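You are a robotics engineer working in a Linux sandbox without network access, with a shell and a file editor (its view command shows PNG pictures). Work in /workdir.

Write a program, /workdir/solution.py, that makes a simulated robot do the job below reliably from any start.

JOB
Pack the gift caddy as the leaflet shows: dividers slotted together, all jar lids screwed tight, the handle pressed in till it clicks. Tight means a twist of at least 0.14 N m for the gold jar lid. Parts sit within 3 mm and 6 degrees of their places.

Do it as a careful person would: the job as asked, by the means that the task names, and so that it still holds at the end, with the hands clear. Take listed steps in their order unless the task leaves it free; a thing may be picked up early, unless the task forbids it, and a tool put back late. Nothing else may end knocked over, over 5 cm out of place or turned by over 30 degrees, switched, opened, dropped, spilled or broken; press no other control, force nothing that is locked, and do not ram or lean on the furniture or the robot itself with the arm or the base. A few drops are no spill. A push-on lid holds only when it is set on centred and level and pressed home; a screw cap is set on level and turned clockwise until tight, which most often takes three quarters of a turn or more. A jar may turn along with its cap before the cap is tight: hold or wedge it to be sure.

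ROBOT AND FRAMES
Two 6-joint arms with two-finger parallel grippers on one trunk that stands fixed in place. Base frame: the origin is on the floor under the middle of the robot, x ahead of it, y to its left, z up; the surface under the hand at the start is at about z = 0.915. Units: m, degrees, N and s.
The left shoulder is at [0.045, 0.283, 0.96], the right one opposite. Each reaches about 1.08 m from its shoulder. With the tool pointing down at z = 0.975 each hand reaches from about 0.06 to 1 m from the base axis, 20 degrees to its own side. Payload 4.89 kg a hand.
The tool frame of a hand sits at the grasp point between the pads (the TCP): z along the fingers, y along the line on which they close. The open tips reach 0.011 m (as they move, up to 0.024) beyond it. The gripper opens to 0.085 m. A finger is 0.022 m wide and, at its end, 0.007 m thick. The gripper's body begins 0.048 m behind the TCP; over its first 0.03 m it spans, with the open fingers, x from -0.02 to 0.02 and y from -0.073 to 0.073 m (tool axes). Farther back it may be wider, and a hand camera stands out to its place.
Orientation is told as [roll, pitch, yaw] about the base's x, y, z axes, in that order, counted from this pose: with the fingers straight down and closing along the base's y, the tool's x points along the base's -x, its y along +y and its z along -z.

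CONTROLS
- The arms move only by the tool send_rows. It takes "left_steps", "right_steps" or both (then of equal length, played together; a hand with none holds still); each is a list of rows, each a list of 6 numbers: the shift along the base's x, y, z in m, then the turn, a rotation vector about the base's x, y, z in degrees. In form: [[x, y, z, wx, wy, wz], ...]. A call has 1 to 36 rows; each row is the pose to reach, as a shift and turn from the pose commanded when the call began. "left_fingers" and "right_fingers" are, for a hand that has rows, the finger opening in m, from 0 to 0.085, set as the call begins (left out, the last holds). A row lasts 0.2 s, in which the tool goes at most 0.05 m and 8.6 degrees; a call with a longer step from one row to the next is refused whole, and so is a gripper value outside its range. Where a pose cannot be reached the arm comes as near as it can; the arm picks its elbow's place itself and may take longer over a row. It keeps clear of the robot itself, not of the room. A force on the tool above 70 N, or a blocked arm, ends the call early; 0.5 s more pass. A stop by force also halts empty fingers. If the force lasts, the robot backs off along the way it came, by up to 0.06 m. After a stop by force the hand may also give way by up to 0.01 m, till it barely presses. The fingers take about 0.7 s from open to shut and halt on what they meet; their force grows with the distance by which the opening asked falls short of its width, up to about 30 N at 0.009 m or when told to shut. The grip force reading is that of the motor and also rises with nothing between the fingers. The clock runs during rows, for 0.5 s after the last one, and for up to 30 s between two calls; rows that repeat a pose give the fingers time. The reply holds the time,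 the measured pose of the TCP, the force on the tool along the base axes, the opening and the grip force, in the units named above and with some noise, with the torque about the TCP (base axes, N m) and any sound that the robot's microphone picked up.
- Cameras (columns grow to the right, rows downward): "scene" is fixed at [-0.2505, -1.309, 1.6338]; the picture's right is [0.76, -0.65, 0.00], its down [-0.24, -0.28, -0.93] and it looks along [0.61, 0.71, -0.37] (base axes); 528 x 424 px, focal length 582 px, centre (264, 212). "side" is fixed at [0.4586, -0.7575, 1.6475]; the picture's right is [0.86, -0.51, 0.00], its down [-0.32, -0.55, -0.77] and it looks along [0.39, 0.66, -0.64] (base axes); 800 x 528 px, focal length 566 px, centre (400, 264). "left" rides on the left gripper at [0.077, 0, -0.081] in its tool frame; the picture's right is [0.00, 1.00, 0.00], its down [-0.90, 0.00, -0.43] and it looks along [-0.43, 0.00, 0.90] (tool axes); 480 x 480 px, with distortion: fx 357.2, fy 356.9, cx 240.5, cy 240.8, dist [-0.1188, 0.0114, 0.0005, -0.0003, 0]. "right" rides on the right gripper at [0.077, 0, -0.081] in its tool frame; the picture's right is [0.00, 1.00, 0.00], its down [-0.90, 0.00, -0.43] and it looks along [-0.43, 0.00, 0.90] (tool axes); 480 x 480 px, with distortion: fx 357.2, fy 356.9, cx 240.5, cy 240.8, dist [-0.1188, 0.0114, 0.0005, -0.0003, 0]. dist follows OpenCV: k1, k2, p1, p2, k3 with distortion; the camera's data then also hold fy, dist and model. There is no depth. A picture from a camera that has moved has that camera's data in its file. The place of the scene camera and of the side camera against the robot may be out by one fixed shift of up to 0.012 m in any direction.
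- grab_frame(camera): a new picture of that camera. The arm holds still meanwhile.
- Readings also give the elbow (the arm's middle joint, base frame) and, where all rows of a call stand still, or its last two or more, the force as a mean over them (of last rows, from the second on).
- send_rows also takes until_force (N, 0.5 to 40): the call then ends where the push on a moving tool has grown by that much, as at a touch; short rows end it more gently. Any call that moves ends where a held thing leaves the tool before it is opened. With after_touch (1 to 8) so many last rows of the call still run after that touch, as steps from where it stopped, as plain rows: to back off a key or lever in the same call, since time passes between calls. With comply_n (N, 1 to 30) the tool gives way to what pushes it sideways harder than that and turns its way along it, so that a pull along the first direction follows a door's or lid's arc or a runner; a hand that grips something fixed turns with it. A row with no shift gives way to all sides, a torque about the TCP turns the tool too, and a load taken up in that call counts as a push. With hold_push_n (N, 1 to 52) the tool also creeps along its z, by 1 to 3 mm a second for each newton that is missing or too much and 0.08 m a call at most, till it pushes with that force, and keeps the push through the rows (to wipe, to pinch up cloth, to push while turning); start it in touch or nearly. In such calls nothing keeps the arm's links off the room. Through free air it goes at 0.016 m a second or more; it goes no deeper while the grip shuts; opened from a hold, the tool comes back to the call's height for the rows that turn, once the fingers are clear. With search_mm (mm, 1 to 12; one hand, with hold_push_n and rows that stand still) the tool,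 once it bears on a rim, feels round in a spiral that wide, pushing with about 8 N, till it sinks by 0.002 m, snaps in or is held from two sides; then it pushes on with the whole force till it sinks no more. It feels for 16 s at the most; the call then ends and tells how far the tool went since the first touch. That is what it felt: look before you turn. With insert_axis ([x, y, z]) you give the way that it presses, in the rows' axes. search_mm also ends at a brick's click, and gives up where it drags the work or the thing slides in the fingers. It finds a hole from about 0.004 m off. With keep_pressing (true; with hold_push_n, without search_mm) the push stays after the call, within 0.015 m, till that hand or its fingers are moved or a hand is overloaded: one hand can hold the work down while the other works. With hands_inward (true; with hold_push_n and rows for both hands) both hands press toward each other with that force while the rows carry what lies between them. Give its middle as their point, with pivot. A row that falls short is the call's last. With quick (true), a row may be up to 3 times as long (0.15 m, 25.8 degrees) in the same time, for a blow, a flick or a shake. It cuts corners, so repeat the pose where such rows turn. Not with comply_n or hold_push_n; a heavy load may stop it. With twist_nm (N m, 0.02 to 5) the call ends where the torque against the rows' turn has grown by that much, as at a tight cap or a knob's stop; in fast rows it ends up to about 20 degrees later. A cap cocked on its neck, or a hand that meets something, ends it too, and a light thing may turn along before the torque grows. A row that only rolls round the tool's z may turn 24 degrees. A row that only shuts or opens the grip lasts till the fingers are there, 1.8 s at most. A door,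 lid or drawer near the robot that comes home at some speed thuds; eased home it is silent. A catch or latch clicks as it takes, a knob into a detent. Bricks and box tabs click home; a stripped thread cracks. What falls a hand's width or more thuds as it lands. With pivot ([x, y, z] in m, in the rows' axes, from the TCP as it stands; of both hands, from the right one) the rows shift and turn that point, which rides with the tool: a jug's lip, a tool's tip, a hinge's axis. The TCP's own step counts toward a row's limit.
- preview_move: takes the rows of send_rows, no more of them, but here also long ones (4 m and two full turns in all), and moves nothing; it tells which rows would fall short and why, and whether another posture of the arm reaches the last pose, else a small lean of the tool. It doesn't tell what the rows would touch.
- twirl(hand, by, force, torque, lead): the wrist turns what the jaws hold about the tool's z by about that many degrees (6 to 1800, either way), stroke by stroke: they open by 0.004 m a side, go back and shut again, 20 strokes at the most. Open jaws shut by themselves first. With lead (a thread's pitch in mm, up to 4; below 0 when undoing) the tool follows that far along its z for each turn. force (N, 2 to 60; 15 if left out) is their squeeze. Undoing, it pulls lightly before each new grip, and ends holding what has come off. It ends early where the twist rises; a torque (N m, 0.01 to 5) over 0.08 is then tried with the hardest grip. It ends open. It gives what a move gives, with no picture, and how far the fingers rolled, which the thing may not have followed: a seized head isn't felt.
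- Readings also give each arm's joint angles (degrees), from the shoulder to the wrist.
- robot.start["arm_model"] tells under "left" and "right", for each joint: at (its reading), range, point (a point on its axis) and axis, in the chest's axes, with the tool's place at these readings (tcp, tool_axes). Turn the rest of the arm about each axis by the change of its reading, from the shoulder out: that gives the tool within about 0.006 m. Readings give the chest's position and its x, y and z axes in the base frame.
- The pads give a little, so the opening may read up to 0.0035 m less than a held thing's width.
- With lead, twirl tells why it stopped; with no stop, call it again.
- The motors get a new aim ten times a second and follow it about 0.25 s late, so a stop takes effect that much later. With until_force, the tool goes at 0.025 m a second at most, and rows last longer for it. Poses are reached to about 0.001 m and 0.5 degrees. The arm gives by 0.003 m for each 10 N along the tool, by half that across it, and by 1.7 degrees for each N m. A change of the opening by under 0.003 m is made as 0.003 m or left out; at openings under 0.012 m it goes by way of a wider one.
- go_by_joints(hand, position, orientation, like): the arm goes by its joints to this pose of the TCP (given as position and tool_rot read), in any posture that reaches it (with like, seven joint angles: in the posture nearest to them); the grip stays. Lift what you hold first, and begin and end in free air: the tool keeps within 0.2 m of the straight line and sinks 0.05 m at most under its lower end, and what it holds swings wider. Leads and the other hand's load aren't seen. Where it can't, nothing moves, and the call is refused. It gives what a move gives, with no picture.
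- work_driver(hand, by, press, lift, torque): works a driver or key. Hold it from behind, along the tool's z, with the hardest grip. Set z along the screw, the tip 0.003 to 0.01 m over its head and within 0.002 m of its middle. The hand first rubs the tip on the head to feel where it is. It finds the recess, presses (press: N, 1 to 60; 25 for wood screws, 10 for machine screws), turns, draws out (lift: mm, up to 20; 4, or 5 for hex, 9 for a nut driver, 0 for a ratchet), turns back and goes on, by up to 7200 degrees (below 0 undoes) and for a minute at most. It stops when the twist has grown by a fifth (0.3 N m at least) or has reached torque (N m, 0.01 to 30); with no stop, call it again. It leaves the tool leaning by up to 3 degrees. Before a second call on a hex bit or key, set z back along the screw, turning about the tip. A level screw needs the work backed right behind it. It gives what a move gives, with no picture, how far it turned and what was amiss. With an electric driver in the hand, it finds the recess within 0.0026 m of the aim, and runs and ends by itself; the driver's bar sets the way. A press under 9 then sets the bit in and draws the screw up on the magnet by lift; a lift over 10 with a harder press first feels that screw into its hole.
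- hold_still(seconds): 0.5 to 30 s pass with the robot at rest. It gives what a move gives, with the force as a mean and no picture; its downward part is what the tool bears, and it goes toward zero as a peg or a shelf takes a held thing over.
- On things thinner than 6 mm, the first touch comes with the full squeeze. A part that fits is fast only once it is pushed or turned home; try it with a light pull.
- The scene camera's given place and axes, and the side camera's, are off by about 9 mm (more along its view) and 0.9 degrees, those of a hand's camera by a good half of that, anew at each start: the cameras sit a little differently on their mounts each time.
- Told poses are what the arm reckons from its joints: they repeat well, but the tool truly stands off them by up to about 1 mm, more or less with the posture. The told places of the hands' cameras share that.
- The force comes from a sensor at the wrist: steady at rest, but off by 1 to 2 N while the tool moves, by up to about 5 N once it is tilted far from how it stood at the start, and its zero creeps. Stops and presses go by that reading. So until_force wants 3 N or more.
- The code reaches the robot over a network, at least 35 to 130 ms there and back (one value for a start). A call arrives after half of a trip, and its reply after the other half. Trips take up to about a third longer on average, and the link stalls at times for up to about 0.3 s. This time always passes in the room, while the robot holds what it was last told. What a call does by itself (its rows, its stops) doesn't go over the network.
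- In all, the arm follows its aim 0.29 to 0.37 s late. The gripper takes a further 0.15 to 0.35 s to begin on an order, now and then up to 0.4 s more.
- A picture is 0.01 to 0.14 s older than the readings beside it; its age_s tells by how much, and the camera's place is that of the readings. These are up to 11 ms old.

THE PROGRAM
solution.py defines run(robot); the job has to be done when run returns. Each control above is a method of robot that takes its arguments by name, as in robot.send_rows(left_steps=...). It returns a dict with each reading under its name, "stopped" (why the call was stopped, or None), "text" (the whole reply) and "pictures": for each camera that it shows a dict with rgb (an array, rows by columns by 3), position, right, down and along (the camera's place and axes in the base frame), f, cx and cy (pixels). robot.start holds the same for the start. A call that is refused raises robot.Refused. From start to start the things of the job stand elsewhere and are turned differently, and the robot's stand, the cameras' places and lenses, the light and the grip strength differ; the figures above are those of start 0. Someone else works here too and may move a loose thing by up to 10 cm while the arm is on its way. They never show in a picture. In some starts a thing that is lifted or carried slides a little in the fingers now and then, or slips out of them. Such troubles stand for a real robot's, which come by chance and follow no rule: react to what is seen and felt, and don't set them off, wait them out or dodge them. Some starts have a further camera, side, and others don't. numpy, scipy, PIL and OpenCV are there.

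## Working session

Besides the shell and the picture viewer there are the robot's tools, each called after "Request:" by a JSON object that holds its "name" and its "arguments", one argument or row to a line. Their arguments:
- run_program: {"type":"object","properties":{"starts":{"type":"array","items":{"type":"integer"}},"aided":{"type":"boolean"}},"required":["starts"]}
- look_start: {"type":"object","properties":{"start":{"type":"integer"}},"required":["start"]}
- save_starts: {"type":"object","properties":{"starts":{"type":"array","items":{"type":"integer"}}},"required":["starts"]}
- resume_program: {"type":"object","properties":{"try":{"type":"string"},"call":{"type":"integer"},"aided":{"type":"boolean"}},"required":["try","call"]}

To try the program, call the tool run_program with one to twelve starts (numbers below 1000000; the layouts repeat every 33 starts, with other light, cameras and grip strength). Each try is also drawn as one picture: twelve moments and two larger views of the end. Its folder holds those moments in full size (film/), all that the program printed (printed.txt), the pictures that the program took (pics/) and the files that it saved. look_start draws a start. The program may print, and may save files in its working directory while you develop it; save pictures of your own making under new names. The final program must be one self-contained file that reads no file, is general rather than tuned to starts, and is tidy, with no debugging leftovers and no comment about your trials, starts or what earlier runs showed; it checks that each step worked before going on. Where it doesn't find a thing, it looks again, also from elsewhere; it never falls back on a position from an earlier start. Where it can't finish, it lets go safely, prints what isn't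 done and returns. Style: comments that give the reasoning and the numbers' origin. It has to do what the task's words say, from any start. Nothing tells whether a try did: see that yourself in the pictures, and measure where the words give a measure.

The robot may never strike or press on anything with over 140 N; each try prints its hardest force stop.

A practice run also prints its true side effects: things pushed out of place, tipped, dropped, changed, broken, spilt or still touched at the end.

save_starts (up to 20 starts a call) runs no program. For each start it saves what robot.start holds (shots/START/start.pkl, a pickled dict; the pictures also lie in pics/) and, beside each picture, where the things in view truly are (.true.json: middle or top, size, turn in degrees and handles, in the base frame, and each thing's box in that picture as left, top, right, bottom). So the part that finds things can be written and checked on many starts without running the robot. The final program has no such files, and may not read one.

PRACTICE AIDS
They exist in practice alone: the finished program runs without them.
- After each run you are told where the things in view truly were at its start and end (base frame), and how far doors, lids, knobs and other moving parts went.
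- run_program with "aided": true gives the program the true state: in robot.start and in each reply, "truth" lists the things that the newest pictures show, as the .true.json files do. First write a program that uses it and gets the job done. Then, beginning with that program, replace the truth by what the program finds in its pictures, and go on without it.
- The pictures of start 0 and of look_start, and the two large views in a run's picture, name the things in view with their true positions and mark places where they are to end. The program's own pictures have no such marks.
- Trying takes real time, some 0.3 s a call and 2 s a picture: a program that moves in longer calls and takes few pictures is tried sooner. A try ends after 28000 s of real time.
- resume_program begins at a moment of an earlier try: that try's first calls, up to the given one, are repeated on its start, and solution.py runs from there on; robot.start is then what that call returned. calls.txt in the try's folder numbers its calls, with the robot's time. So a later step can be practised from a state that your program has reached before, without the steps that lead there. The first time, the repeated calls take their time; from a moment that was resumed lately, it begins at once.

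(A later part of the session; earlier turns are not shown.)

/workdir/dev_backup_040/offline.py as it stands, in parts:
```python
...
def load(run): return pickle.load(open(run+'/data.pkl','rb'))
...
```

```bash
cd /workdir; cat dev/p60_parts.py; ls runs/041_start178; sed -n 120,310p runs/041_start178/calls.txt | cut -c1-150 | head -60
```

```text
# ---------------------------------------------------------------------------------------------
# The parts, their places in the caddy, and how the hand may hold them
# ---------------------------------------------------------------------------------------------

BOARD = COUNTER + 0.009     # top of the board and of the tray on which the parts are laid out


@lru_cache(None)
def hand_shape(width_mm):
    """The hand in its tool frame: pads, fingers, links, body, wrist and camera. The sizes are the
    task's, and those of the fingers' backs as the cameras show them."""
    w, tip = width_mm / 2, 1000 * tip_reach(width_mm / 1000)
    links = 61 + 12 * width_mm / 85
    return Boxes(mirrored((-11, 11, w, w + 6.5, tip - 8.5, tip), (-11, 11, w, w + 12, tip - 36, tip - 8.5),
                          (-19, 19, w, w + 24, tip - 42, tip - 36), (-19, 19, w, w + 36, -48, tip - 42),
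                          (-20, 20, -links, links, -78, -48), (-45, 45, -45, 45, -240, -78))
                 + [(45, 102, -25, 25, -125, -72)], 0.05)


Hold = namedtuple("Hold", "pose width cost")       # the tool in the part's frame, and the width gripped


def grips(width, tips, yaws, leans, cost=0.0, beyond=0.0):
    """Holds with the finger tips' middle at one of `tips` (mm) or so far beyond it, the hand
    turned by a yaw and leaned about the line on which the fingers close."""
    found = []
    for tip, yaw, lean in itertools.product(tips, yaws, leans):
        R = tool(yaw) @ turn([0, lean, 0])
        found.append(Hold(Pose(vec(*tip) / 1000 + R[:, 2] * (beyond - tip_reach(width)), R), width, cost))
    return found


def all_round(width, tips, yaws, beyond):
    """Holds from every side, for a part that may lie any way. Deeper ones are safer."""
    return [hold for k, depth in enumerate(beyond) for hold in grips(width, tips, yaws, range(-180, 180, 9), k, depth)]


def edgewise(x):
    """Holds on a divider that lies flat: by its long edges, x mm off its middle, tips flush with its far face."""
    found = []
    for end, face, way in itertools.product((-1, 1), repeat=3):
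        R = np.array([[way * face, 0, 0], [0, 0, -way], [0, face, 0]], float).T
        found.append(Hold(Pose(vec(end * x / 1000, face * (0.0015 - tip_reach(0.042)), 0.021), R), 0.042, 0))
    return found


class Part:
    """One thing of the job. `seat` is its place in the caddy's frame (x, y, z in mm, and yaw),
    `period` the turn after which it looks the same (0: round). With `holds` it can be packed;
    when it has fallen, `rescues` serve to set it right and `passes` to hand it to the other hand."""

    def __init__(self, name, shape, colour, seat, period, holds, rescues=(), passes=()):
        self.name, self.shape, self.colour = name, shape, colour
        self.seat = Pose(vec(*seat[:3]) / 1000, about_z(seat[3]))
        self.period, self.holds, self.rescues, self.passes = period, holds, rescues, passes
        self.body = JAR_GLASS if shape is JAR else shape
        self.slim = shape in (LONG, SHORT, HANDLE)
        # The rating from which it counts as seen lies midway between what it gets and what other
        # things get: round gold spots and long dark edges are common on a kitchen counter.
        self.enough = 0.45 if shape is LID else 0.33 if shape in (HANDLE, CADDY) else 0.22
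        self.pose = None            # in the base frame, once found
        self.sure = False           # whether nothing has happened to it since
        self.missed = False         # whether the last search failed; then a weaker match will do
        self.origin = None          # where it was last taken from
        self.mirages = []           # places where a closer look did not show it
        self.blocked = []           # places where the hand's body met something on the way to it
        self.packed = self.done = False     # let go at its place; finished and checked there
        self.fault = None           # why it is not done
        self.jar = None             # for a lid: the jar that it goes on,
        self.turned = 0.0           # how far it has been screwed down,
        self.tight = False          # and whether that was to the end

    @property
    def handled(self):
        return self.origin is not None

    @property
    def gape(self):
        """How much wider than a hold the fingers open to come down on it. At its seat it is known
        to 1 mm, and the next part is only 14 mm away."""
        return 0.009 if self.packed else 0.016

    def solid(self):
        """Points all over it, to keep the hand clear of."""
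        return self.pose(np.r_[self.body.faces, self.body.points])

    def lowest(self, pose):
        return pose(self.body.hull)[:, 2].min()

    def spins(self):
        return [Pose(np.zeros(3), about_z(yaw)) for yaw in range(0, 360, self.period or 10)]

    def seats(self):
        return [self.seat @ spin for spin in self.spins()]

    def reversed(self, pose):
        """The pose turned end over end."""
        return pose.turned(180 * pose.R[:, 1], pose(self.shape.middle))

    def tipped(self, angle):
        """Its pose over the origin when it is tipped by an angle and touches the level z = 0."""
        pose = Pose(np.zeros(3), turn([angle, 0, 0]))
        return pose.moved(-pose(self.shape.middle) * [1, 1, 0] - self.lowest(pose) * UP)

    def rests(self):
        """The ways in which it usually lies on a level, upright first."""
        return [self.tipped(angle) for angle in {CADDY: [0], LID: [0, 180][:1 + self.handled]}.get(self.shape, [0, 90])]


def leaflet_parts():
    """The parts in the leaflet's order. Seen from the heart's side, x runs to the right; the cells
    are 60 mm squares, and each aim lies between a cell's middle and that of its clear space."""
    every, leans = range(0, 360, 10), (0, -8, 8, -16, 16, -24, 24)
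    long = ([hold for x in (0, -40, 40, -80, 80) for hold in grips(0.003, [(x, 0, 24)], (0, 180), leans, abs(x) / 40)],
            all_round(0.003, [(x, 0, 21) for x in (-105, -80, -30, 30, 80, 105)], (0, 180), (0, -0.008)), edgewise(45))
    # A short divider is held off its middle, where the fingers pass the long one and the uprights.
    short = (grips(0.003, [(-37, 0, 24), (37, 0, 24)], (0, 180), leans),
             all_round(0.003, [(x, 0, 21) for x in (-45, -20, 20, 45)], (0, 180), (0, -0.008)), edgewise(37))
    # Between packed neighbours, a tin is held so high that only the thin ends of the fingers pass them.
    tin = (grips(0.047, [(0, 0, 55)], every[::9], leans) + grips(0.047, [(0, 0, 66.5)], every[::9], (0,), 2),
           all_round(0.044, [(0, 0, 42), (0, 0, 20)], every[::9], (0.012, 0.004)))
    bottle = (grips(0.0236, [(0, 0, 77)], every, leans),
              all_round(0.0456, [(0, 0, 38), (0, 0, 18)], every, (0.012, 0.007)))
    jar = (grips(0.0395, [(0, 0, 55.5)], every, leans),
           all_round(0.047, [(0, 0, 35), (0, 0, 18)], every, (0.012, 0.007)))
    rim = (grips(0.046, [(0, 0, 3.5)], every, leans),
           all_round(0.046, [(0, 0, 6), (0, 0, -1)], every, (0.005,)), all_round(0.046, [(0, 0, -1)], every, (0.005,)))
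    # The handle lies far out, where the hand has to lean about it; it then rolls to fit the pads.
    bar = [Hold(hold.pose.turned([lean, 0, 0], vec(0, 0, 0.007)).moved(abs(lean) * 0.00015 * UP),
                hold.width, abs(lean) / 8)
           for hold in grips(0.012, [(0, 0, 3)], (0, 180), (0,)) for lean in range(-25, 26, 5)]
    rolled = [Hold(hold.pose.turned([roll, 0, 0], HANDLE.middle),
                   0.0135 if roll % 180 else 0.012, abs(hold.pose.p[0]) * 30)
              for hold in grips(0.012, [(x, 0, 3) for x in (-60, -30, 0, 30, 60)], (0, 180), leans)
              for roll in (0, 90, 270)]
    xs = (-90.4, -30, 30, 90.4)
    parts = [
        Part("long divider", LONG, "card", (0, 0, 8, 0), 180, *long),
        *[Part(f"short divider {k + 1}", SHORT, "card", (x, 0, 8, 90), 180, *short)
          for k, x in enumerate((-60, 0, 60))],
        Part("cocoa tin", TIN, "cocoa", (xs[2], 30.4, 8, 0), 90, *tin),
        Part("tea tin", TIN, "tea", (xs[1], 30.4, 8, 0), 90, *tin),
        Part("maple syrup", BOTTLE, "maple", (xs[0], 30.4, 8, 0), 0, *bottle),
        Part("honey", BOTTLE, "honey", (xs[3], 30.4, 8, 0), 0, *bottle),
        *[Part(f"{jam} jar", JAR, jam, (x, -30.4, 8, 0), 0, *jar)
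          for jam, x in zip(("strawberry", "apricot", "blueberry", "mint"), xs)],
        *[Part(f"lid {k + 1}", LID, "gold", (x, -30.4, 64.5, 0), 0, *rim) for k, x in enumerate(xs)],
        Part("handle", HANDLE, "walnut", (0, 0, 117.5, 0), 180, bar, rolled),
    ]
    for under, lid in zip(parts[8:12], parts[12:16]):
        lid.jar = under
    return parts


def caddy_part():
    """The caddy is held by a long wall, between two ribs."""
    walls = grips(0.0066, [(x, y, 24) for x in (-30, 30) for y in (-63.5, 63.5)], (0, 180), (0, -10, 10))
    return Part("caddy", CADDY, "pine", (0, 0, 0, 0), 360, walls)


def heart_share(pose, views):
    """How red the spot is where the caddy's heart would be; None if no view faces that wall."""
    spot = pose(vec(*[(x, -0.0668, z) for x in np.linspace(-0.076, -0.064, 4) for z in (0.021, 0.026, 0.031)]))
    shares = [view.likeness("heart", view.project(spot)).mean() for view in views
              if unit(spot.mean(0) - view.p) @ pose.R[:, 1] > 0.2 and view.sees(spot).all()]
    return max(shares, default=None)

calls.txt
film
film.png
pics
printed.txt
solution.py
120 292.3 s send_rows
121 296.8 s send_rows
122 300.3 s send_rows
123 301.9 s send_rows
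124 303.7 s send_rows
125 305.6 s send_rows
126 307.6 s send_rows
127 307.7 s grab_frame
128 313.6 s send_rows
129 316.9 s send_rows
130 318.1 s send_rows
131 318.2 s grab_frame
132 319.5 s send_rows
133 323.5 s send_rows
134 326.2 s send_rows
135 328.0 s send_rows
136 329.4 s send_rows
137 332.8 s send_rows
138 334.3 s send_rows
139 338.9 s send_rows
140 342.9 s send_rows
141 343.1 s grab_frame
142 346.1 s send_rows
143 346.3 s grab_frame
144 349.3 s send_rows
145 349.4 s grab_frame
146 355.6 s send_rows
147 358.6 s send_rows
148 358.8 s grab_frame
149 361.8 s send_rows
150 361.9 s grab_frame
151 365.0 s send_rows
152 365.1 s grab_frame
153 376.5 s send_rows
154 377.8 s send_rows
155 377.9 s grab_frame
156 379.4 s send_rows
157 379.6 s grab_frame
158 381.1 s send_rows
159 382.3 s send_rows
160 387.1 s send_rows
161 389.1 s send_rows
162 392.0 s send_rows
163 393.3 s send_rows
164 394.9 s send_rows
165 396.5 s send_rows
166 398.6 s send_rows
167 403.0 s send_rows
168 407.0 s send_rows
169 407.2 s grab_frame
170 410.2 s send_rows
171 410.4 s grab_frame
172 413.4 s send_rows
173 413.6 s grab_frame
174 419.6 s send_rows
175 422.4 s send_rows
176 422.6 s grab_frame
177 425.6 s send_rows
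178 425.7 s grab_frame
179 428.8 s send_rows
```

```bash
cd /workdir; ls runs/041_start178/pics | grep png | tr '\n' ' ' | cut -c1-3000; echo; cat build.sh; cat dev/z_dev.py; cat tmp/h1.py
```

```text
000_left.png 000_right.png 000_scene.png 000_side.png 002_left.png 005_left.png 007_left.png 009_left.png 012_left.png 015_right.png 017_right.png 020_right.png 022_right.png 025_right.png 029_left.png 032_left.png 034_left.png 036_left.png 039_left.png 041_left.png 045_right.png 047_right.png 049_right.png 052_right.png 054_right.png 056_right.png 061_right.png 080_left.png 085_left.png 093_right.png 095_right.png 097_right.png 1000_right.png 1001_left.png 1003_right.png 1004_left.png 1019_right.png 101_left.png 103_left.png 105_left.png 110_left.png 117_right.png 119_right.png 121_right.png 125_left.png 127_left.png 129_left.png 133_left.png 142_left.png 143_right.png 156_left.png 160_left.png 172_right.png 174_right.png 176_right.png 179_left.png 182_left.png 184_left.png 187_left.png 189_left.png 203_right.png 205_right.png 207_right.png 210_left.png 213_left.png 215_left.png 218_left.png 230_right.png 232_right.png 235_right.png 238_left.png 240_left.png 242_left.png 246_left.png 258_right.png 260_right.png 262_right.png 265_left.png 267_left.png 269_left.png 273_left.png 284_right.png 287_right.png 289_right.png 292_left.png 294_left.png 296_left.png 300_right.png 302_right.png 304_right.png 307_left.png 316_left.png 317_right.png 326_left.png 330_left.png 341_right.png 343_right.png 345_right.png 349_left.png 351_left.png 353_left.png 356_left.png 365_left.png 366_right.png 375_left.png 378_right.png 381_left.png 384_left.png 386_left.png 389_right.png 391_right.png 393_right.png 396_left.png 398_left.png 400_left.png 404_right.png 406_right.png 408_right.png 411_left.png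 413_left.png 415_left.png 418_left.png 430_right.png 432_right.png 434_right.png 437_left.png 439_left.png 441_left.png 445_right.png 447_right.png 449_right.png 452_left.png 454_left.png 456_left.png 459_right.png 461_right.png 463_right.png 467_left.png 469_left.png 471_left.png 474_right.png 476_right.png 478_right.png 480_right.png 483_left.png 492_left.png 493_right.png 502_left.png 504_left.png 512_left.png 513_right.png 523_left.png 526_right.png 534_right.png 535_left.png 545_right.png 547_right.png 555_right.png 556_left.png 566_right.png 568_right.png 576_right.png 577_left.png 586_right.png 599_right.png 601_right.png 608_right.png 609_left.png 618_right.png 620_right.png 629_right.png 630_left.png 639_right.png 641_right.png 649_right.png 650_left.png 659_right.png 663_right.png 671_right.png 672_left.png 683_right.png 714_right.png 726_right.png 729_right.png 737_right.png 738_left.png 749_right.png 775_right.png 787_right.png 790_right.png 797_right.png 798_left.png 809_right.png 835_right.png 847_right.png 851_right.png 859_right.png 860_left.png 872_right.png 909_right.png 923_right.png 926_right.png 928_right.png 931_right.png 934_right.png 938_right.png 940_right.png 942_right.png 946_right.png 956_right.png 958_right.png 960_right.png 962_right.png 964_right.png 966_right.png 969_right.png 979_right.png 982_right.png 984_right.png 986_right.png 988_righ

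#!/bin/bash
# build.sh [final | LAST [RESUME] [EXTRA]]
cd /workdir
if [ "$1" = final ]; then cat dev/p[0-9]*.py | grep -v -E '^\s*(say|note)\(' | python -c "import sys,re;print(re.sub(r'\n{4,}','\n\n\n',sys.stdin.read()).strip())" > solution.py; else
(cat dev/p[0-9]*.py; echo "LAST=${1:-99}; RESUME='$2'"; cat dev/z_dev.py; [ -n "$3" ] && cat $3) > solution.py; fi
python -c "import ast;ast.parse(open('solution.py').read())"

# ---- development wrapper ----
MAXT=12
import pickle, os, time, traceback, copyreg
np.set_printoptions(precision=4, suppress=True, linewidth=170)
class _Robot:
    def __init__(s, r): s.r=r; s.start=r.start; s.Refused=r.Refused; s.n=0; s.truth={}; s.take(r.start)
    def take(s, rep):
        if 'truth' in rep: s.truth=rep['truth']
    def __getattr__(s, name):
        def f(**k):
            s.n+=1; rep=getattr(s.r,name)(**k); s.take(rep)
            _C.write(f"#{s.n} {name} { {a:(len(b) if 'steps' in a else b) for a,b in k.items()} }\n{rep.get('text','')[:1500]}\n"); _C.flush()
            if rep.get('stopped'): say('  STOP', rep['stopped'][:200])
            for l in rep.get('text','').splitlines():
                if any(w in l.lower() for w in ('sound','heard')): say('  SOUND', l[:200])
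            return rep
        return f
_L=open('log.txt','w'); _C=open('replies.txt','w'); _R=None
_T=[0,0]; MAXP=6
class _Skip(Exception): pass
def say(*w):
    if w[0] is None: return
    if isinstance(w[0],tuple): w=w[0]
    if w[0]=='TROUBLE' and 'ValueError' in w[1]: _L.write(traceback.format_exc()[-1500:])
    if w[0]=='TROUBLE' and '(test)' not in str(w[1]):
        _T[0]+=1; _T[1]+=1
        if _T[1]>MAXP: _L.write('SKIP '+str(w)+'\n'); _L.flush(); raise _Skip()
        if _T[0]>MAXT: _L.write('ABORT '+str(w)+'\n'); _L.flush(); raise RuntimeError('too many troubles')
    _L.write(f"#{_R.n} "+' '.join(f'{x:.4f}' if isinstance(x,float) else str(x) for x in w)+'\n'); _L.flush()
_KEY={'lid':'lid','cocoa':'cocoa','tea':'tea t','long':'long','short':'short'}
def note(part,pose,rating,tag=''):
    if pose is None: return say(tag,part.name,'none')
    k=part.name.split()[0]; c=pose(part.shape.middle); err=''
    ts=[t for t in _R.truth if _KEY.get(k,k) in t['name']]
    if ts:
        t=min(ts,key=lambda t:np.linalg.norm(c[:2]-t['centre'][:2]))
        err=f"err {np.round((c-t['centre'])*1000,1)} {wrap(pose.yaw-t['yaw'],part.period or 360):.1f} tilt {t['tilt']}"
    say(tag,part.name,f'r={rating:.2f}',np.round(pose.p,4),f'{pose.yaw:.1f} t{pose.tilt:.1f}',err)
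def lidnote(c):
    say('   ',*[f"{t['name'][:9]} {np.round((t['centre']-c)*1000)} y{t['yaw']} t{t['tilt']}" for t in _R.truth if ('jar' in t['name']) and np.linalg.norm(c[:2]-t['centre'][:2])<.02])
def _picture(self):
    shot=self.link.robot.grab_frame(camera=self.name)["pictures"][self.name]
    pickle.dump(dict(shot=shot,p=self.p,R=self.R,width=self.width,arm=self.name,mount=self.mount,gain=self.gain,truth=_R.truth),open(f'v{_R.n:04d}.pkl','wb'))
    return View(shot,self)
Arm.picture=_picture
Arm.force=property(lambda s:s.read('wrist_force')); Arm.torque=property(lambda s:s.read('ft_torque'))
DROPS={}
_follow=Arm.follow
def _follow2(self,poses,fingers=None,**o):
    part=self.load
    if part is not None and DROPS.get(part.name) and len(poses)>14 and not o:
        f=DROPS[part.name].pop(0)
        if f is not None:
            k=int(f*len(poses)) if f>=0 else len(poses)+int(f); k=max(k,5)
            _follow(self,poses[:k-3]); self.load=None; w=self.width
            _follow(self,poses[k-3:k+1],w+0.012); part.pose=self.pose@self.held; self.fingers(0)
            raise Trouble(f'the {part.name} was dropped (test) at {k}/{len(poses)}')
    return _follow(self,poses,fingers,**o)
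Arm.follow=_follow2
def _state(job):
    return dict(arms={n:(a.mount,a.gain) for n,a in job.arms.items()},model=job.link.robot.start['arm_model'],chest=job.link.robot.start['chest position'],
                parts=[{k:((v.p,v.R) if isinstance(v,Pose) else v) for k,v in vars(p).items() if k in('pose','packed','done','turned','tight','sure')} for p in [job.caddy,*job.parts]],reply={k:v for k,v in job.link.reply.items() if k!='pictures'})
def run(robot):
    global _R
    _R=R=_Robot(robot); first=0
    if RESUME:
        S=pickle.load(open(RESUME,'rb')); R.start={**S['reply'],**R.start,'arm_model':S['model'],'chest position':S['chest']}; R.n=S['n']; first=S['step']
    job=Job(R)
    if RESUME:
        for n,(m,g) in S['arms'].items(): job.arms[n].mount,job.arms[n].gain=m,g
        for p,d in zip([job.caddy,*job.parts],S['parts']):
            p.sure=d['pose'] is not None
            for k,v in d.items(): setattr(p,k,Pose(*v) if k=='pose' and v is not None else v)
    try:
        for i,step in enumerate([lambda: job.persist(job.begin),*[lambda p=p: job.attempt(p) for p in job.sequence()],job.end]):
            if i<first: continue
            if i>=LAST: break
            pickle.dump({**_state(job),'n':R.n,'step':i},open(f's{i}.pkl','wb')); say('==== step',i,'t',job.link.reply.get('t'),'cpu',round(time.process_time()))
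            _T[1]=0
            try: step()
            except _Skip: job.free_hands()
    except Exception:
        say(traceback.format_exc()[-900:]); print(traceback.format_exc()[-200:])
import sys; sys.path.insert(0,'/workdir/dev')
from offline import *
def mkjob(run,step):
    S=pickle.load(open(f'/workdir/runs/{run}/s{step}.pkl','rb'))
    R=types.SimpleNamespace(start={**S['reply'],'arm_model':S['model'],'chest position':S['chest']})
    job=Job(R)
    for n,(m,g) in S['arms'].items(): job.arms[n].mount,job.arms[n].gain=m,g
    for p,d in zip([job.caddy,*job.parts],S['parts']):
        for k,v in d.items(): setattr(p,k,Pose(*v) if k=='pose' and v is not None else v)
    return job
if __name__=='__main__':
    job=mkjob('021_start4',4); part=job.parts[2]
    part.pose=Pose([0.64,0.2301,1.0902],about_z(90))
    for yaw in (90,-90):
        part.pose=Pose([0.64,0.2301,1.0902],about_z(yaw))
        near=part.pose.local(vec(0.6191, 0.193, 1.111))[0]
        hs=[h for h in part.holds if h.pose.p[0]*np.sign(near)<-0.02]
        for h in hs:
            at=part.pose@h.pose; a=job.arms['right']
            print(yaw,at.p,np.round(np.r_[yaw_and_lean(at.R)]),a.posture(at),[np.round(a.posture(job.caddy.pose@s@h.pose),2) for s in part.seats()])
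```

```bash
cd /workdir; cat > tmp/mont.py <<'E'
import sys,cv2,numpy as np
run=sys.argv[1]; cols=int(sys.argv[2]); ims=[]
for n in sys.argv[3:]:
    im=cv2.imread(f'runs/{run}/pics/{n}.png'); im=cv2.resize(im,(400,400)); cv2.putText(im,n,(4,16),0,0.55,(0,0,255),2); ims.append(im)
while len(ims)%cols: ims.append(np.zeros_like(ims[0]))
cv2.imwrite('tmp/a.png',np.vstack([np.hstack(ims[i:i+cols]) for i in range(0,len(ims),cols)]))
E
python tmp/mont.py 041_start178 4 160_left 179_left 182_left 184_left 187_left 189_left 210_left 213_left 218_left 292_left 294_left 296_left
```

```text
(no output)
```

View /workdir/tmp/a.png

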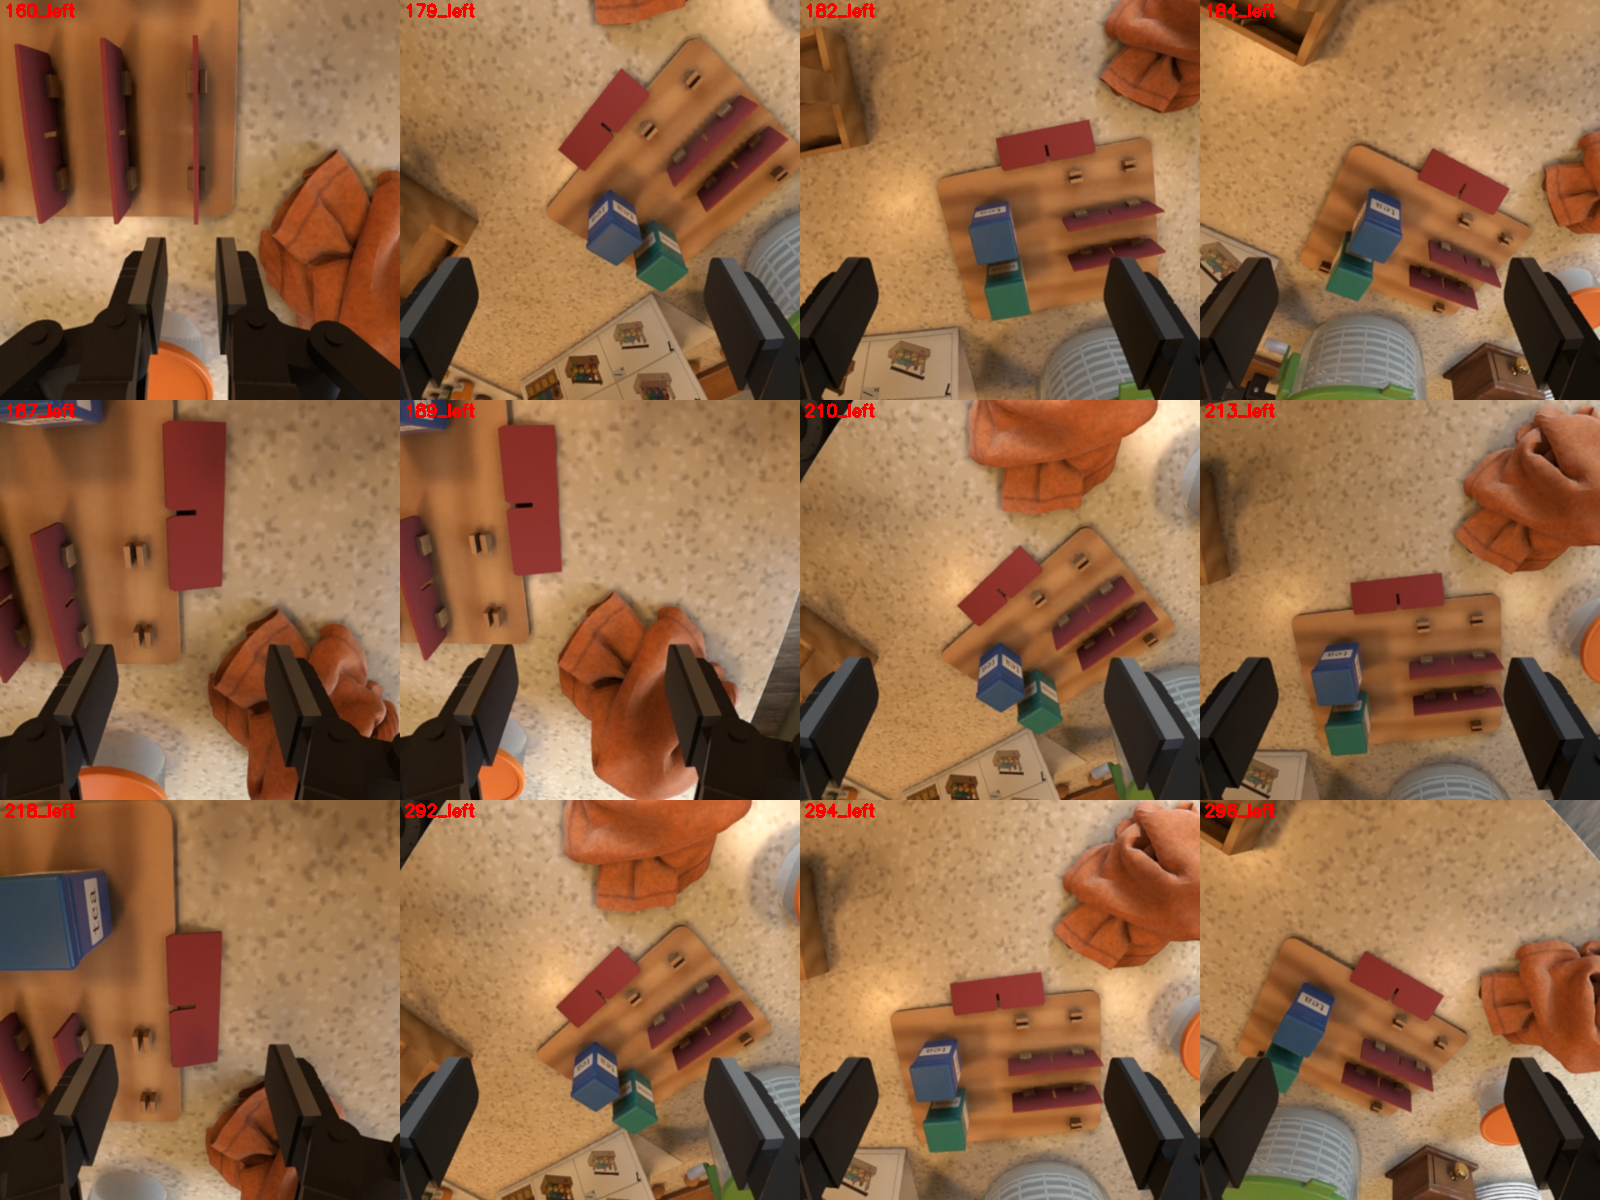

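```bash
cd /workdir; cat dev/p10_motion.py
```

```text
"""Packs the gift caddy as its leaflet shows.

The hand cameras are calibrated on the bare counter, and every part is found by fitting its shape to
their pictures. The caddy is brought to a spot that both arms reach. Each part is then looked at once
more, gripped, measured in the hand, felt down to its seat and checked there; lids are screwed down to
a set twist, and the handle is pressed till it clicks. A step that goes wrong frees the hands, finds
the part anew and starts over.

Lengths are in m and angles in degrees, unless said otherwise.
"""

import contextlib
import copy
import itertools
from collections import namedtuple
from functools import lru_cache

import cv2
import numpy as np
from scipy.ndimage import map_coordinates, uniform_filter
from scipy.optimize import least_squares
from scipy.spatial.transform import Rotation

cv2.setNumThreads(1)        # the pictures are too small for threads to pay

# ---------------------------------------------------------------------------------------------
# Frames and motion
# ---------------------------------------------------------------------------------------------

COUNTER = 0.915                               # height of the work top, from the task
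DOWN = np.diag([-1.0, 1.0, -1.0])             # tool axes (columns) at roll = pitch = yaw = 0
UP = np.array([0.0, 0.0, 1.0])
CAMERA_AT = np.array([0.077, 0.0, -0.081])    # hand camera in the tool frame, from the task
CAMERA_ALONG = np.array([-0.4305, 0.0, 0.9026])
OPEN = 0.085
LOST = "left the tool"                        # how a call tells that the fingers lost their hold


class Trouble(Exception):
    """A step did not work; the caller may try it again."""


def vec(*values):
    return np.array(values, float)


def unit(v):
    return v / np.linalg.norm(v)


def turn(rotvec_deg):
    return Rotation.from_rotvec(np.radians(rotvec_deg)).as_matrix()


def rotvec(R):
    return Rotation.from_matrix(R).as_rotvec(degrees=True)


def about_z(deg):
    return turn([0.0, 0.0, deg])


def heading(deg):
    return vec(np.cos(np.radians(deg)), np.sin(np.radians(deg)), 0.0)


def bearing(v):
    return float(np.degrees(np.arctan2(v[1], v[0])))


def wrap(deg, period=360.0):
    return (deg + period / 2) % period - period / 2


def tool(yaw, lean=(0.0, 0.0, 0.0)):
    """Tool axes: fingers down, turned by yaw, then leaned by a level rotation vector."""
    return turn(lean) @ about_z(yaw) @ DOWN


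def yaw_and_lean(R):
    """The inverse of tool()."""
    axis = np.cross(-UP, R[:, 2])
    size = np.linalg.norm(axis)
    lean = axis / max(size, 1e-12) * np.degrees(np.arctan2(size, -R[2, 2]))
    return bearing(-(turn(-lean) @ R)[:, 0]), lean


def slant(pose):
    """How far a tool leans from pointing straight down, in degrees."""
    return 180 - pose.tilt


def tip_reach(width):
    """How far the finger tips stand beyond the TCP. Each finger swings on a 57 mm link, which
    gives the task's 11 mm when open and 24 mm when shut."""
    return 0.024 - 0.057 + np.sqrt(0.057 ** 2 - (width / 2 - 0.006) ** 2)


class Pose:
    """A place and axes; calling it takes points from its own frame to the outer one."""

    def __init__(self, p, R=np.eye(3)):
        self.p, self.R = np.array(p, float), R

    def __call__(self, points):
        return self.p + np.asarray(points) @ self.R.T

    def __matmul__(self, other):
        return Pose(self(other.p), self.R @ other.R)

    def local(self, points):
        return (np.asarray(points) - self.p) @ self.R

    def moved(self, shift):
        return Pose(self.p + shift, self.R)

    def turned(self, rotvec_deg, about):
        return Pose(about + turn(rotvec_deg) @ (self.p - about), turn(rotvec_deg) @ self.R)

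    def gap(self, other):
        """Distance (m) and angle (degrees) to another pose."""
        return np.linalg.norm(self.p - other.p), np.linalg.norm(rotvec(self.R @ other.R.T))

    @property
    def inverse(self):
        return Pose(-self.p @ self.R, self.R.T)

    @property
    def yaw(self):
        return bearing(self.R[:, 0])

    @property
    def tilt(self):
        return float(np.degrees(np.arccos(np.clip(self.R[2, 2], -1, 1))))


class Arm:
    """One arm with its gripper and camera."""

    def __init__(self, link, name):
        self.link, self.name = link, name
        self.side = 1.0 if name == "left" else -1.0
        model = link.robot.start["arm_model"][name]
        self.shoulder = np.array(model["point"][0]) + link.robot.start["chest position"]
        self.aside = Pose([0.46, self.side * 0.42, 1.2], tool(0))       # out of the other arm's way
        self.aim = self.pose                  # the commanded pose, from which rows count
        self.mount = np.zeros(6)              # the camera's offset from its told place
        self.gain = np.ones(3)                # and what evens out its colour cast
        self.load = self.held = None          # the part in the fingers, and its pose in the tool frame
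        self.gripped = 0.0                    # the opening at which they met it
        self.asked = OPEN                     # the opening last asked for

    def read(self, key):
        return np.array(self.link.reply[f"{self.name}_{key}"], float)

    @property
    def p(self):
        return self.read("position")

    @property
    def R(self):
        return Rotation.from_euler("xyz", self.read("tool_rot"), degrees=True).as_matrix() @ DOWN

    @property
    def width(self):
        return float(self.read("width"))

    @property
    def pose(self):
        return Pose(self.p, self.R)

    def posture(self, pose):
        """(length to spare before the elbow is straight, turn of the last joint, the two ends of
        the wrist's housing) at a pose. The lengths are those of robot.start["arm_model"]: 0.425 +
        0.392 m to the wrist, which reaches 0.134 m out of the arm's plane, then 0.1 m and 0.242 m."""
        x, _, z = pose.R.T
        w = pose.p - 0.242 * z - self.shoulder
        out = np.hypot(w[0], w[1])
        if out < 0.25:
            return -1.0, 0.0, np.array([pose.p, pose.p])
        azimuth = bearing(w) + self.side * np.degrees(np.arcsin(0.134 / out))
        link = unit(np.cross(z, heading(azimuth + 90)))
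        wrist = w - 0.1 * link
        spare = 0.817 - np.hypot(wrist @ heading(azimuth), wrist[2])
        roll = np.degrees(np.arctan2(-x @ np.cross(link, z), -x @ link))
        return spare, roll, self.shoulder + [wrist, wrist + self.side * 0.134 * heading(azimuth + 90)]

    def reaches(self, pose):
        """The last joint ends at 175 degrees. Beyond 0.21 m to the far side, the arm would meet
        the trunk or the other arm."""
        spare, roll, _ = self.posture(pose)
        return spare >= 0.006 and abs(roll) < 165 and self.side * pose.p[1] > -0.21

    def within_reach(self, pose):
        """The pose, leaned outward about the finger tips as far as its distance calls for."""
        axis = unit(np.cross(pose.p - self.shoulder, UP))
        for lean in range(0, 50, 2):
            leaned = pose.turned(lean * axis, pose([0, 0, 0.02]))
            if self.posture(leaned)[0] >= 0.012:
                return leaned
        raise Trouble(f"the {self.name} arm does not reach {np.round(pose.p, 2)}")

    def send(self, rows, fingers=None, **options):
        args = {f"{self.name}_steps": [[float(x) for x in row] for row in rows]}
        if fingers is not None:
            args[f"{self.name}_fingers"] = self.asked = float(np.clip(fingers, 0.0, OPEN))
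        stopped = self.link.call("send_rows", **args, **options)["stopped"]
        # The commanded pose is not told. The arm settles anywhere within about 0.7 mm and 0.4
        # degrees of it, so a reading corrects the reckoning by a third only, unless the call
        # ended elsewhere than its rows said.
        aim = Pose(self.aim.p + rows[-1][:3], turn(rows[-1][3:]) @ self.aim.R)
        miss, twist = aim.gap(self.pose)
        trust = 1.0 if stopped or miss > 0.002 or twist > 1.2 else 0.33
        self.aim = Pose(aim.p + trust * (self.p - aim.p), turn(trust * rotvec(self.R @ aim.R.T)) @ aim.R)
        if self.load:
            part = self.load
            part.pose = self.pose @ self.held
            if (stopped and LOST in stopped) or self.width < max(self.gripped - 0.006, 0.001):
                self.load = None
                raise Trouble(f"the {part.name} slipped out of the hand")
        return stopped

    def line(self, start, goal, via=(), step=0.04, sweep_step=7.0):
        """The poses, one for each row, from a start by way of some points to a goal.
        The yaw runs the way round that keeps the last joint inside its range."""
        corners = np.array([start.p, *via, goal.p])
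        along = np.r_[0, np.cumsum(np.linalg.norm(np.diff(corners, axis=0), axis=1) + 1e-9)]
        (yaw0, lean0), (yaw1, lean1) = yaw_and_lean(start.R), yaw_and_lean(goal.R)
        roll = self.posture(goal)[1] - self.posture(start)[1]
        sweep = roll + wrap(yaw1 - yaw0 - roll)
        # A row may turn 8.6 degrees; the ramps below make the fastest row 1.25 times the mean.
        count = 1.25 * max(along[-1] / step, (abs(sweep) + np.linalg.norm(lean1 - lean0)) / sweep_step)
        count = max(int(np.ceil(count)), 1)
        t = np.arange(1, count + 1) / count
        t = np.where(t < 0.2, t * t / 0.32, np.where(t > 0.8, 1 - (1 - t) ** 2 / 0.32, 1.25 * t - 0.125))
        return [Pose([np.interp(s * along[-1], along, c) for c in corners.T],
                     tool(yaw0 + s * sweep, lean0 + s * (lean1 - lean0))) for s in t]

    def follow(self, poses, fingers=None, **options):
        """Goes through the poses and rests at the last; gives the reason for a stop, if any."""
        poses = [*poses, poses[-1]]
        while poses:
            # A call takes 36 rows, and has to stay under half a turn for a rotation vector to be clear.
            chunk = list(itertools.takewhile(lambda pose: pose.gap(self.aim)[1] < 140, poses[:36]))
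            rows = [np.r_[pose.p - self.aim.p, rotvec(pose.R @ self.aim.R.T)] for pose in chunk]
            stopped = self.send(rows, fingers, **options)
            if stopped and LOST in stopped:     # empty fingers leaving what they pressed on
                done = int(np.argmin([np.dot(pose.gap(self.aim), (1, 0.005)) for pose in chunk]))
                poses = poses[done:]
            elif stopped:
                return stopped
            else:
                poses, fingers = poses[len(chunk):], None
        return None

    def path(self, goal, via=(), fingers=None, step=0.04, sweep_step=7.0, **options):
        return self.follow(self.line(self.aim, goal, via, step, sweep_step), fingers, **options)

    def arrive(self, goal, stopped):
        """Makes sure that a move through free air has ended at its goal."""
        if not stopped and (self.pose.gap(goal)[0] > 0.002 or self.pose.gap(goal)[1] > 1.2):
            stopped = self.path(goal)
        if stopped or self.pose.gap(goal)[0] > 0.004:
            raise Trouble(f"the {self.name} arm did not get to {np.round(goal.p, 2)}: {stopped}")

    def go(self, goal, via=(), fingers=None, step=0.04):
        self.arrive(goal, self.path(goal, via, fingers, step))

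    def feel(self, goal, step, force=4.0):
        """A slow move that ends at a touch. Gives how far short of the goal that was, or None."""
        stopped = self.path(goal, step=step, until_force=force)
        return self.pose.gap(goal)[0] if stopped else None

    def press(self, force, angle=0.0, **options):
        """Pushes along the fingers and, once the push has built up, turns clockwise by an angle.
        At 4 degrees a row, a stop by twist comes no more than 7 degrees late."""
        turns = [0] * 7 + list(np.linspace(0, angle, int(np.ceil(angle / 4)) + 1))
        stopped = self.send([np.r_[0, 0, 0, a * self.R[:, 2]] for a in turns], hold_push_n=force, **options)
        # The push stays on till the hand is moved; the arm has given by 3 mm for each 10 N.
        self.aim = self.pose.moved(0.0003 * force * self.R[:, 2])
        return stopped

    def fingers(self, width):
        self.send([np.zeros(6)] * 2, width)
        return self.width

    def let_go(self, width):
        self.load = None
        self.fingers(width)

    def picture(self):
        shot = self.link.robot.grab_frame(camera=self.name)["pictures"][self.name]
        return View(shot, self)


class Link:
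    """The robot, with its newest readings."""

    def __init__(self, robot):
        self.robot, self.reply = robot, robot.start
        self.snapped = False        # whether the microphone has heard a push fit go home

    def call(self, control, **args):
        try:
            self.reply = getattr(self.robot, control)(**args)
        except self.robot.Refused as refusal:
            raise Trouble(f"the robot refused a move: {refusal}") from refusal
        self.snapped |= "heard: snap" in self.reply["text"]
        return self.reply
```

```bash
cd /workdir; python - <<'E'
import json,numpy as np
for n in (187,189,218,246,273,307):
    d=json.load(open(f'runs/041_start178/pics/{n}_left.json'))
    print(n,np.round(d['position'],3),'right',np.round(d['right'],3),'along',np.round(d['along'],2))
E
cat dev/x10.py dev/x12.py dev/x13.py; cat lg.sh sum.sh; sed -n 1,75p dev/p30_shapes.py | tail -45
```

```text
187 [0.692 0.338 1.146] right [-0.999 -0.044 -0.006] along [-0.01  0.43 -0.9 ]
189 [0.642 0.338 1.176] right [-0.999 -0.045  0.002] along [-0.02  0.43 -0.9 ]
218 [0.695 0.263 1.145] right [-0.999 -0.049 -0.004] along [-0.02  0.43 -0.9 ]
246 [0.667 0.263 1.144] right [-0.971 -0.045 -0.236] along [ 0.19  0.44 -0.88]
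273 [0.672 0.338 1.145] right [-0.974 -0.065 -0.218] along [ 0.17  0.43 -0.89]
307 [0.845 0.407 1.153] right [-0.999 -0.054  0.003] along [-0.03  0.42 -0.91]
MAXT=9; MAXP=3
DROPS.update({'lid 2':[-1],'handle':[0.62]})
Job.sequence=lambda s:[s.caddy,s.parts[8],s.parts[9],s.parts[12],s.parts[13],s.parts[16]]
_attempt=Job.attempt
def _attempt2(self,part):
    if part.name=='lid 1':
        self.parts[6].pose=Pose([0.9186,-0.3439,0.924]); self.parts[6].sure=True
        arm=self.arms['right']; spot=self.free_spot(arm,part)+0.002*UP
        goals=[Pose(spot,about_z(y))@part.tipped(105)@s for y in range(0,360,20) for s in part.spins()]
        plan=self.plan(part,all_round(0.046,[(0,0,13.6)],range(0,360,10),(0.005,)),goals,[arm])
        self.take(part,plan); self.set_down(arm,plan.goal); part.sure=False
    _attempt(self,part)
Job.attempt=_attempt2
def run(robot):
    global _R
    _R=R=_Robot(robot)
    S=pickle.load(open('/workdir/runs/033_start134/s17.pkl','rb')); Q=pickle.load(open('/workdir/tmp/r144.pkl','rb'))
    R.start={**S['reply'],**R.start,'arm_model':S['model'],'chest position':S['chest']}
    job=Job(R)
    for h,(m,g) in Q['M'].items(): job.arms[h].mount,job.arms[h].gain=m,g
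    job.caddy.pose=Pose(*Q['caddy']); job.caddy.sure=job.caddy.done=True
    for p in job.parts[:-1]: p.pose=job.caddy.pose@p.seat; p.packed=p.done=p.sure=True; p.origin=p.pose
    for p in job.parts[12:16]: p.tight=True; p.turned=260
    insp=Job.inspect
    for k,err in CASES:
        todo=[err]
        def fake(self,arm,part):
            insp(self,arm,part)
            say('truth',[(t['name'][:9],t['centre'],t['tilt']) for t in _R.truth if any(w in t['name'] for w in ('tin','blueb','apri'))])
            if todo: part.pose=(self.caddy.pose@part.seat).moved(vec(*todo.pop(),0)/1000)
        Job.inspect=fake; _T[:]=0,0
        say('==== case',k,err)
        try: job.attempt(job.parts[k])
        except _Skip: job.free_hands()
        say('fault',job.parts[k].fault)
    job.end()

def run(robot):
    global _R
    _R=R=_Robot(robot)
    S=pickle.load(open(STATE,'rb')); R.start={**S['reply'],**R.start,'arm_model':S['model'],'chest position':S['chest']}
    job=Job(R)
    for n,(m,g) in S['arms'].items(): job.arms[n].mount,job.arms[n].gain=m,g
    for p,d in zip([job.caddy,*job.parts],S['parts']):
        for k,v in d.items(): setattr(p,k,Pose(*v) if k=='pose' and v is not None else v)
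        if p.done: p.origin=p.pose
    true=job.caddy.pose
    for dx,dy,a in ((0,0,0),(20,0,0),(-15,25,12),(5,-60,-5),(40,30,25),(3,5,2)):
        job.set_caddy(true.moved(vec(dx,dy,0)/1000).turned([0,0,a],true.p)); t=time.process_time()
        try: job.find(job.caddy)
        except Trouble as e: say('fail',e)
        say('==== found',(dx,dy,a),(job.caddy.pose.p-true.p)*1000,job.caddy.pose.yaw-true.yaw,'cpu',time.process_time()-t)
#!/bin/bash
cat /workdir/runs/$1*/log.txt | grep -v -e 'side caddy' -e 'own caddy' -e 'force on the tool changed' -e ' miss ' | cut -c1-${2:-150}
#!/bin/bash
# sum.sh RUN : troubles and the lowest ratings of each try
for d in /workdir/runs/$1*; do echo "== $(basename $d) $(grep -c . $d/log.txt) lines; $(tail -1 $d/calls.txt); $(cat $d/printed.txt | tail -1 | cut -c1-200)"; grep -e TROUBLE -e SKIP -e ABORT -e Error -e 'heard: [^s]' $d/log.txt | cut -c1-130; done
                    faces.append(mid + half * (a * eye[k] + u * eye[i] + v * eye[j]))
        self.points, self.tangents = np.concatenate(points), np.concatenate(tangents)
        self.faces = np.concatenate(faces)
        self.hull = np.array([corner for box in boxes for corner in itertools.product(*box.reshape(3, 2))])

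    def inside(self, points):
        return ((points[..., None, :] > self.lo) & (points[..., None, :] < self.hi)).all(-1).any(-1)

    def distance(self, points):
        """From each point to the nearest box; below 0 inside."""
        out = np.maximum(self.lo - points[:, None], points[:, None] - self.hi)
        return (np.linalg.norm(np.maximum(out, 0), axis=-1) + np.minimum(out.max(-1), 0)).min(-1)

    def hides(self, points, eye):
        """Whether the shape lies between each point and the eye (slab test)."""
        ray = (eye - points)[:, None] + 1e-12
        t0, t1 = (self.lo + 5e-5 - points[:, None]) / ray, (self.hi - 5e-5 - points[:, None]) / ray
        enter, leave = np.minimum(t0, t1).max(-1), np.maximum(t0, t1).min(-1)
        return ((enter < leave) & (leave > 0) & (enter < 1)).any(-1)

    def edges(self, eye):
        shown = ~self.hides(self.points, eye)
        return self.points[shown], self.tangents[shown]


class Turned:
    """A round shape, given by its outline as (radius, height) in mm from the foot to the top.
    The rings listed in `marked` show as edges even where they are not on the silhouette."""

    def __init__(self, outline, marked, spacing=0.003):
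        self.outline, self.marked, self.spacing = np.array(outline, float) / 1000, marked, spacing
        self.height = self.outline[:, 1].max()
        self.middle = vec(0, 0, self.height / 2)
        self.radius = np.linalg.norm(self.outline - self.middle[1:], axis=1).max()
        closed = np.r_[[[0, self.outline[0, 1]]], self.outline, [[0, self.outline[-1, 1]]]]
        self.strips = list(zip(closed, closed[1:]))
        self.normals = [unit(vec(b[1] - a[1], a[0] - b[0])) for a, b in self.strips]
        self.faces = np.concatenate([self.ring(*(a + (b - a) * t), 2 * spacing)[0] for a, b in self.strips
                                     for t in self.ticks(a, b, 2 * spacing)])
        self.points = self.hull = np.concatenate([self.ring(r, z, 0.004)[0] for r, z in self.outline])

    @staticmethod
    def ticks(a, b, spacing):
        count = int(np.ceil(np.linalg.norm(b - a) / spacing))
        return (np.arange(count) + 0.5) / count
```

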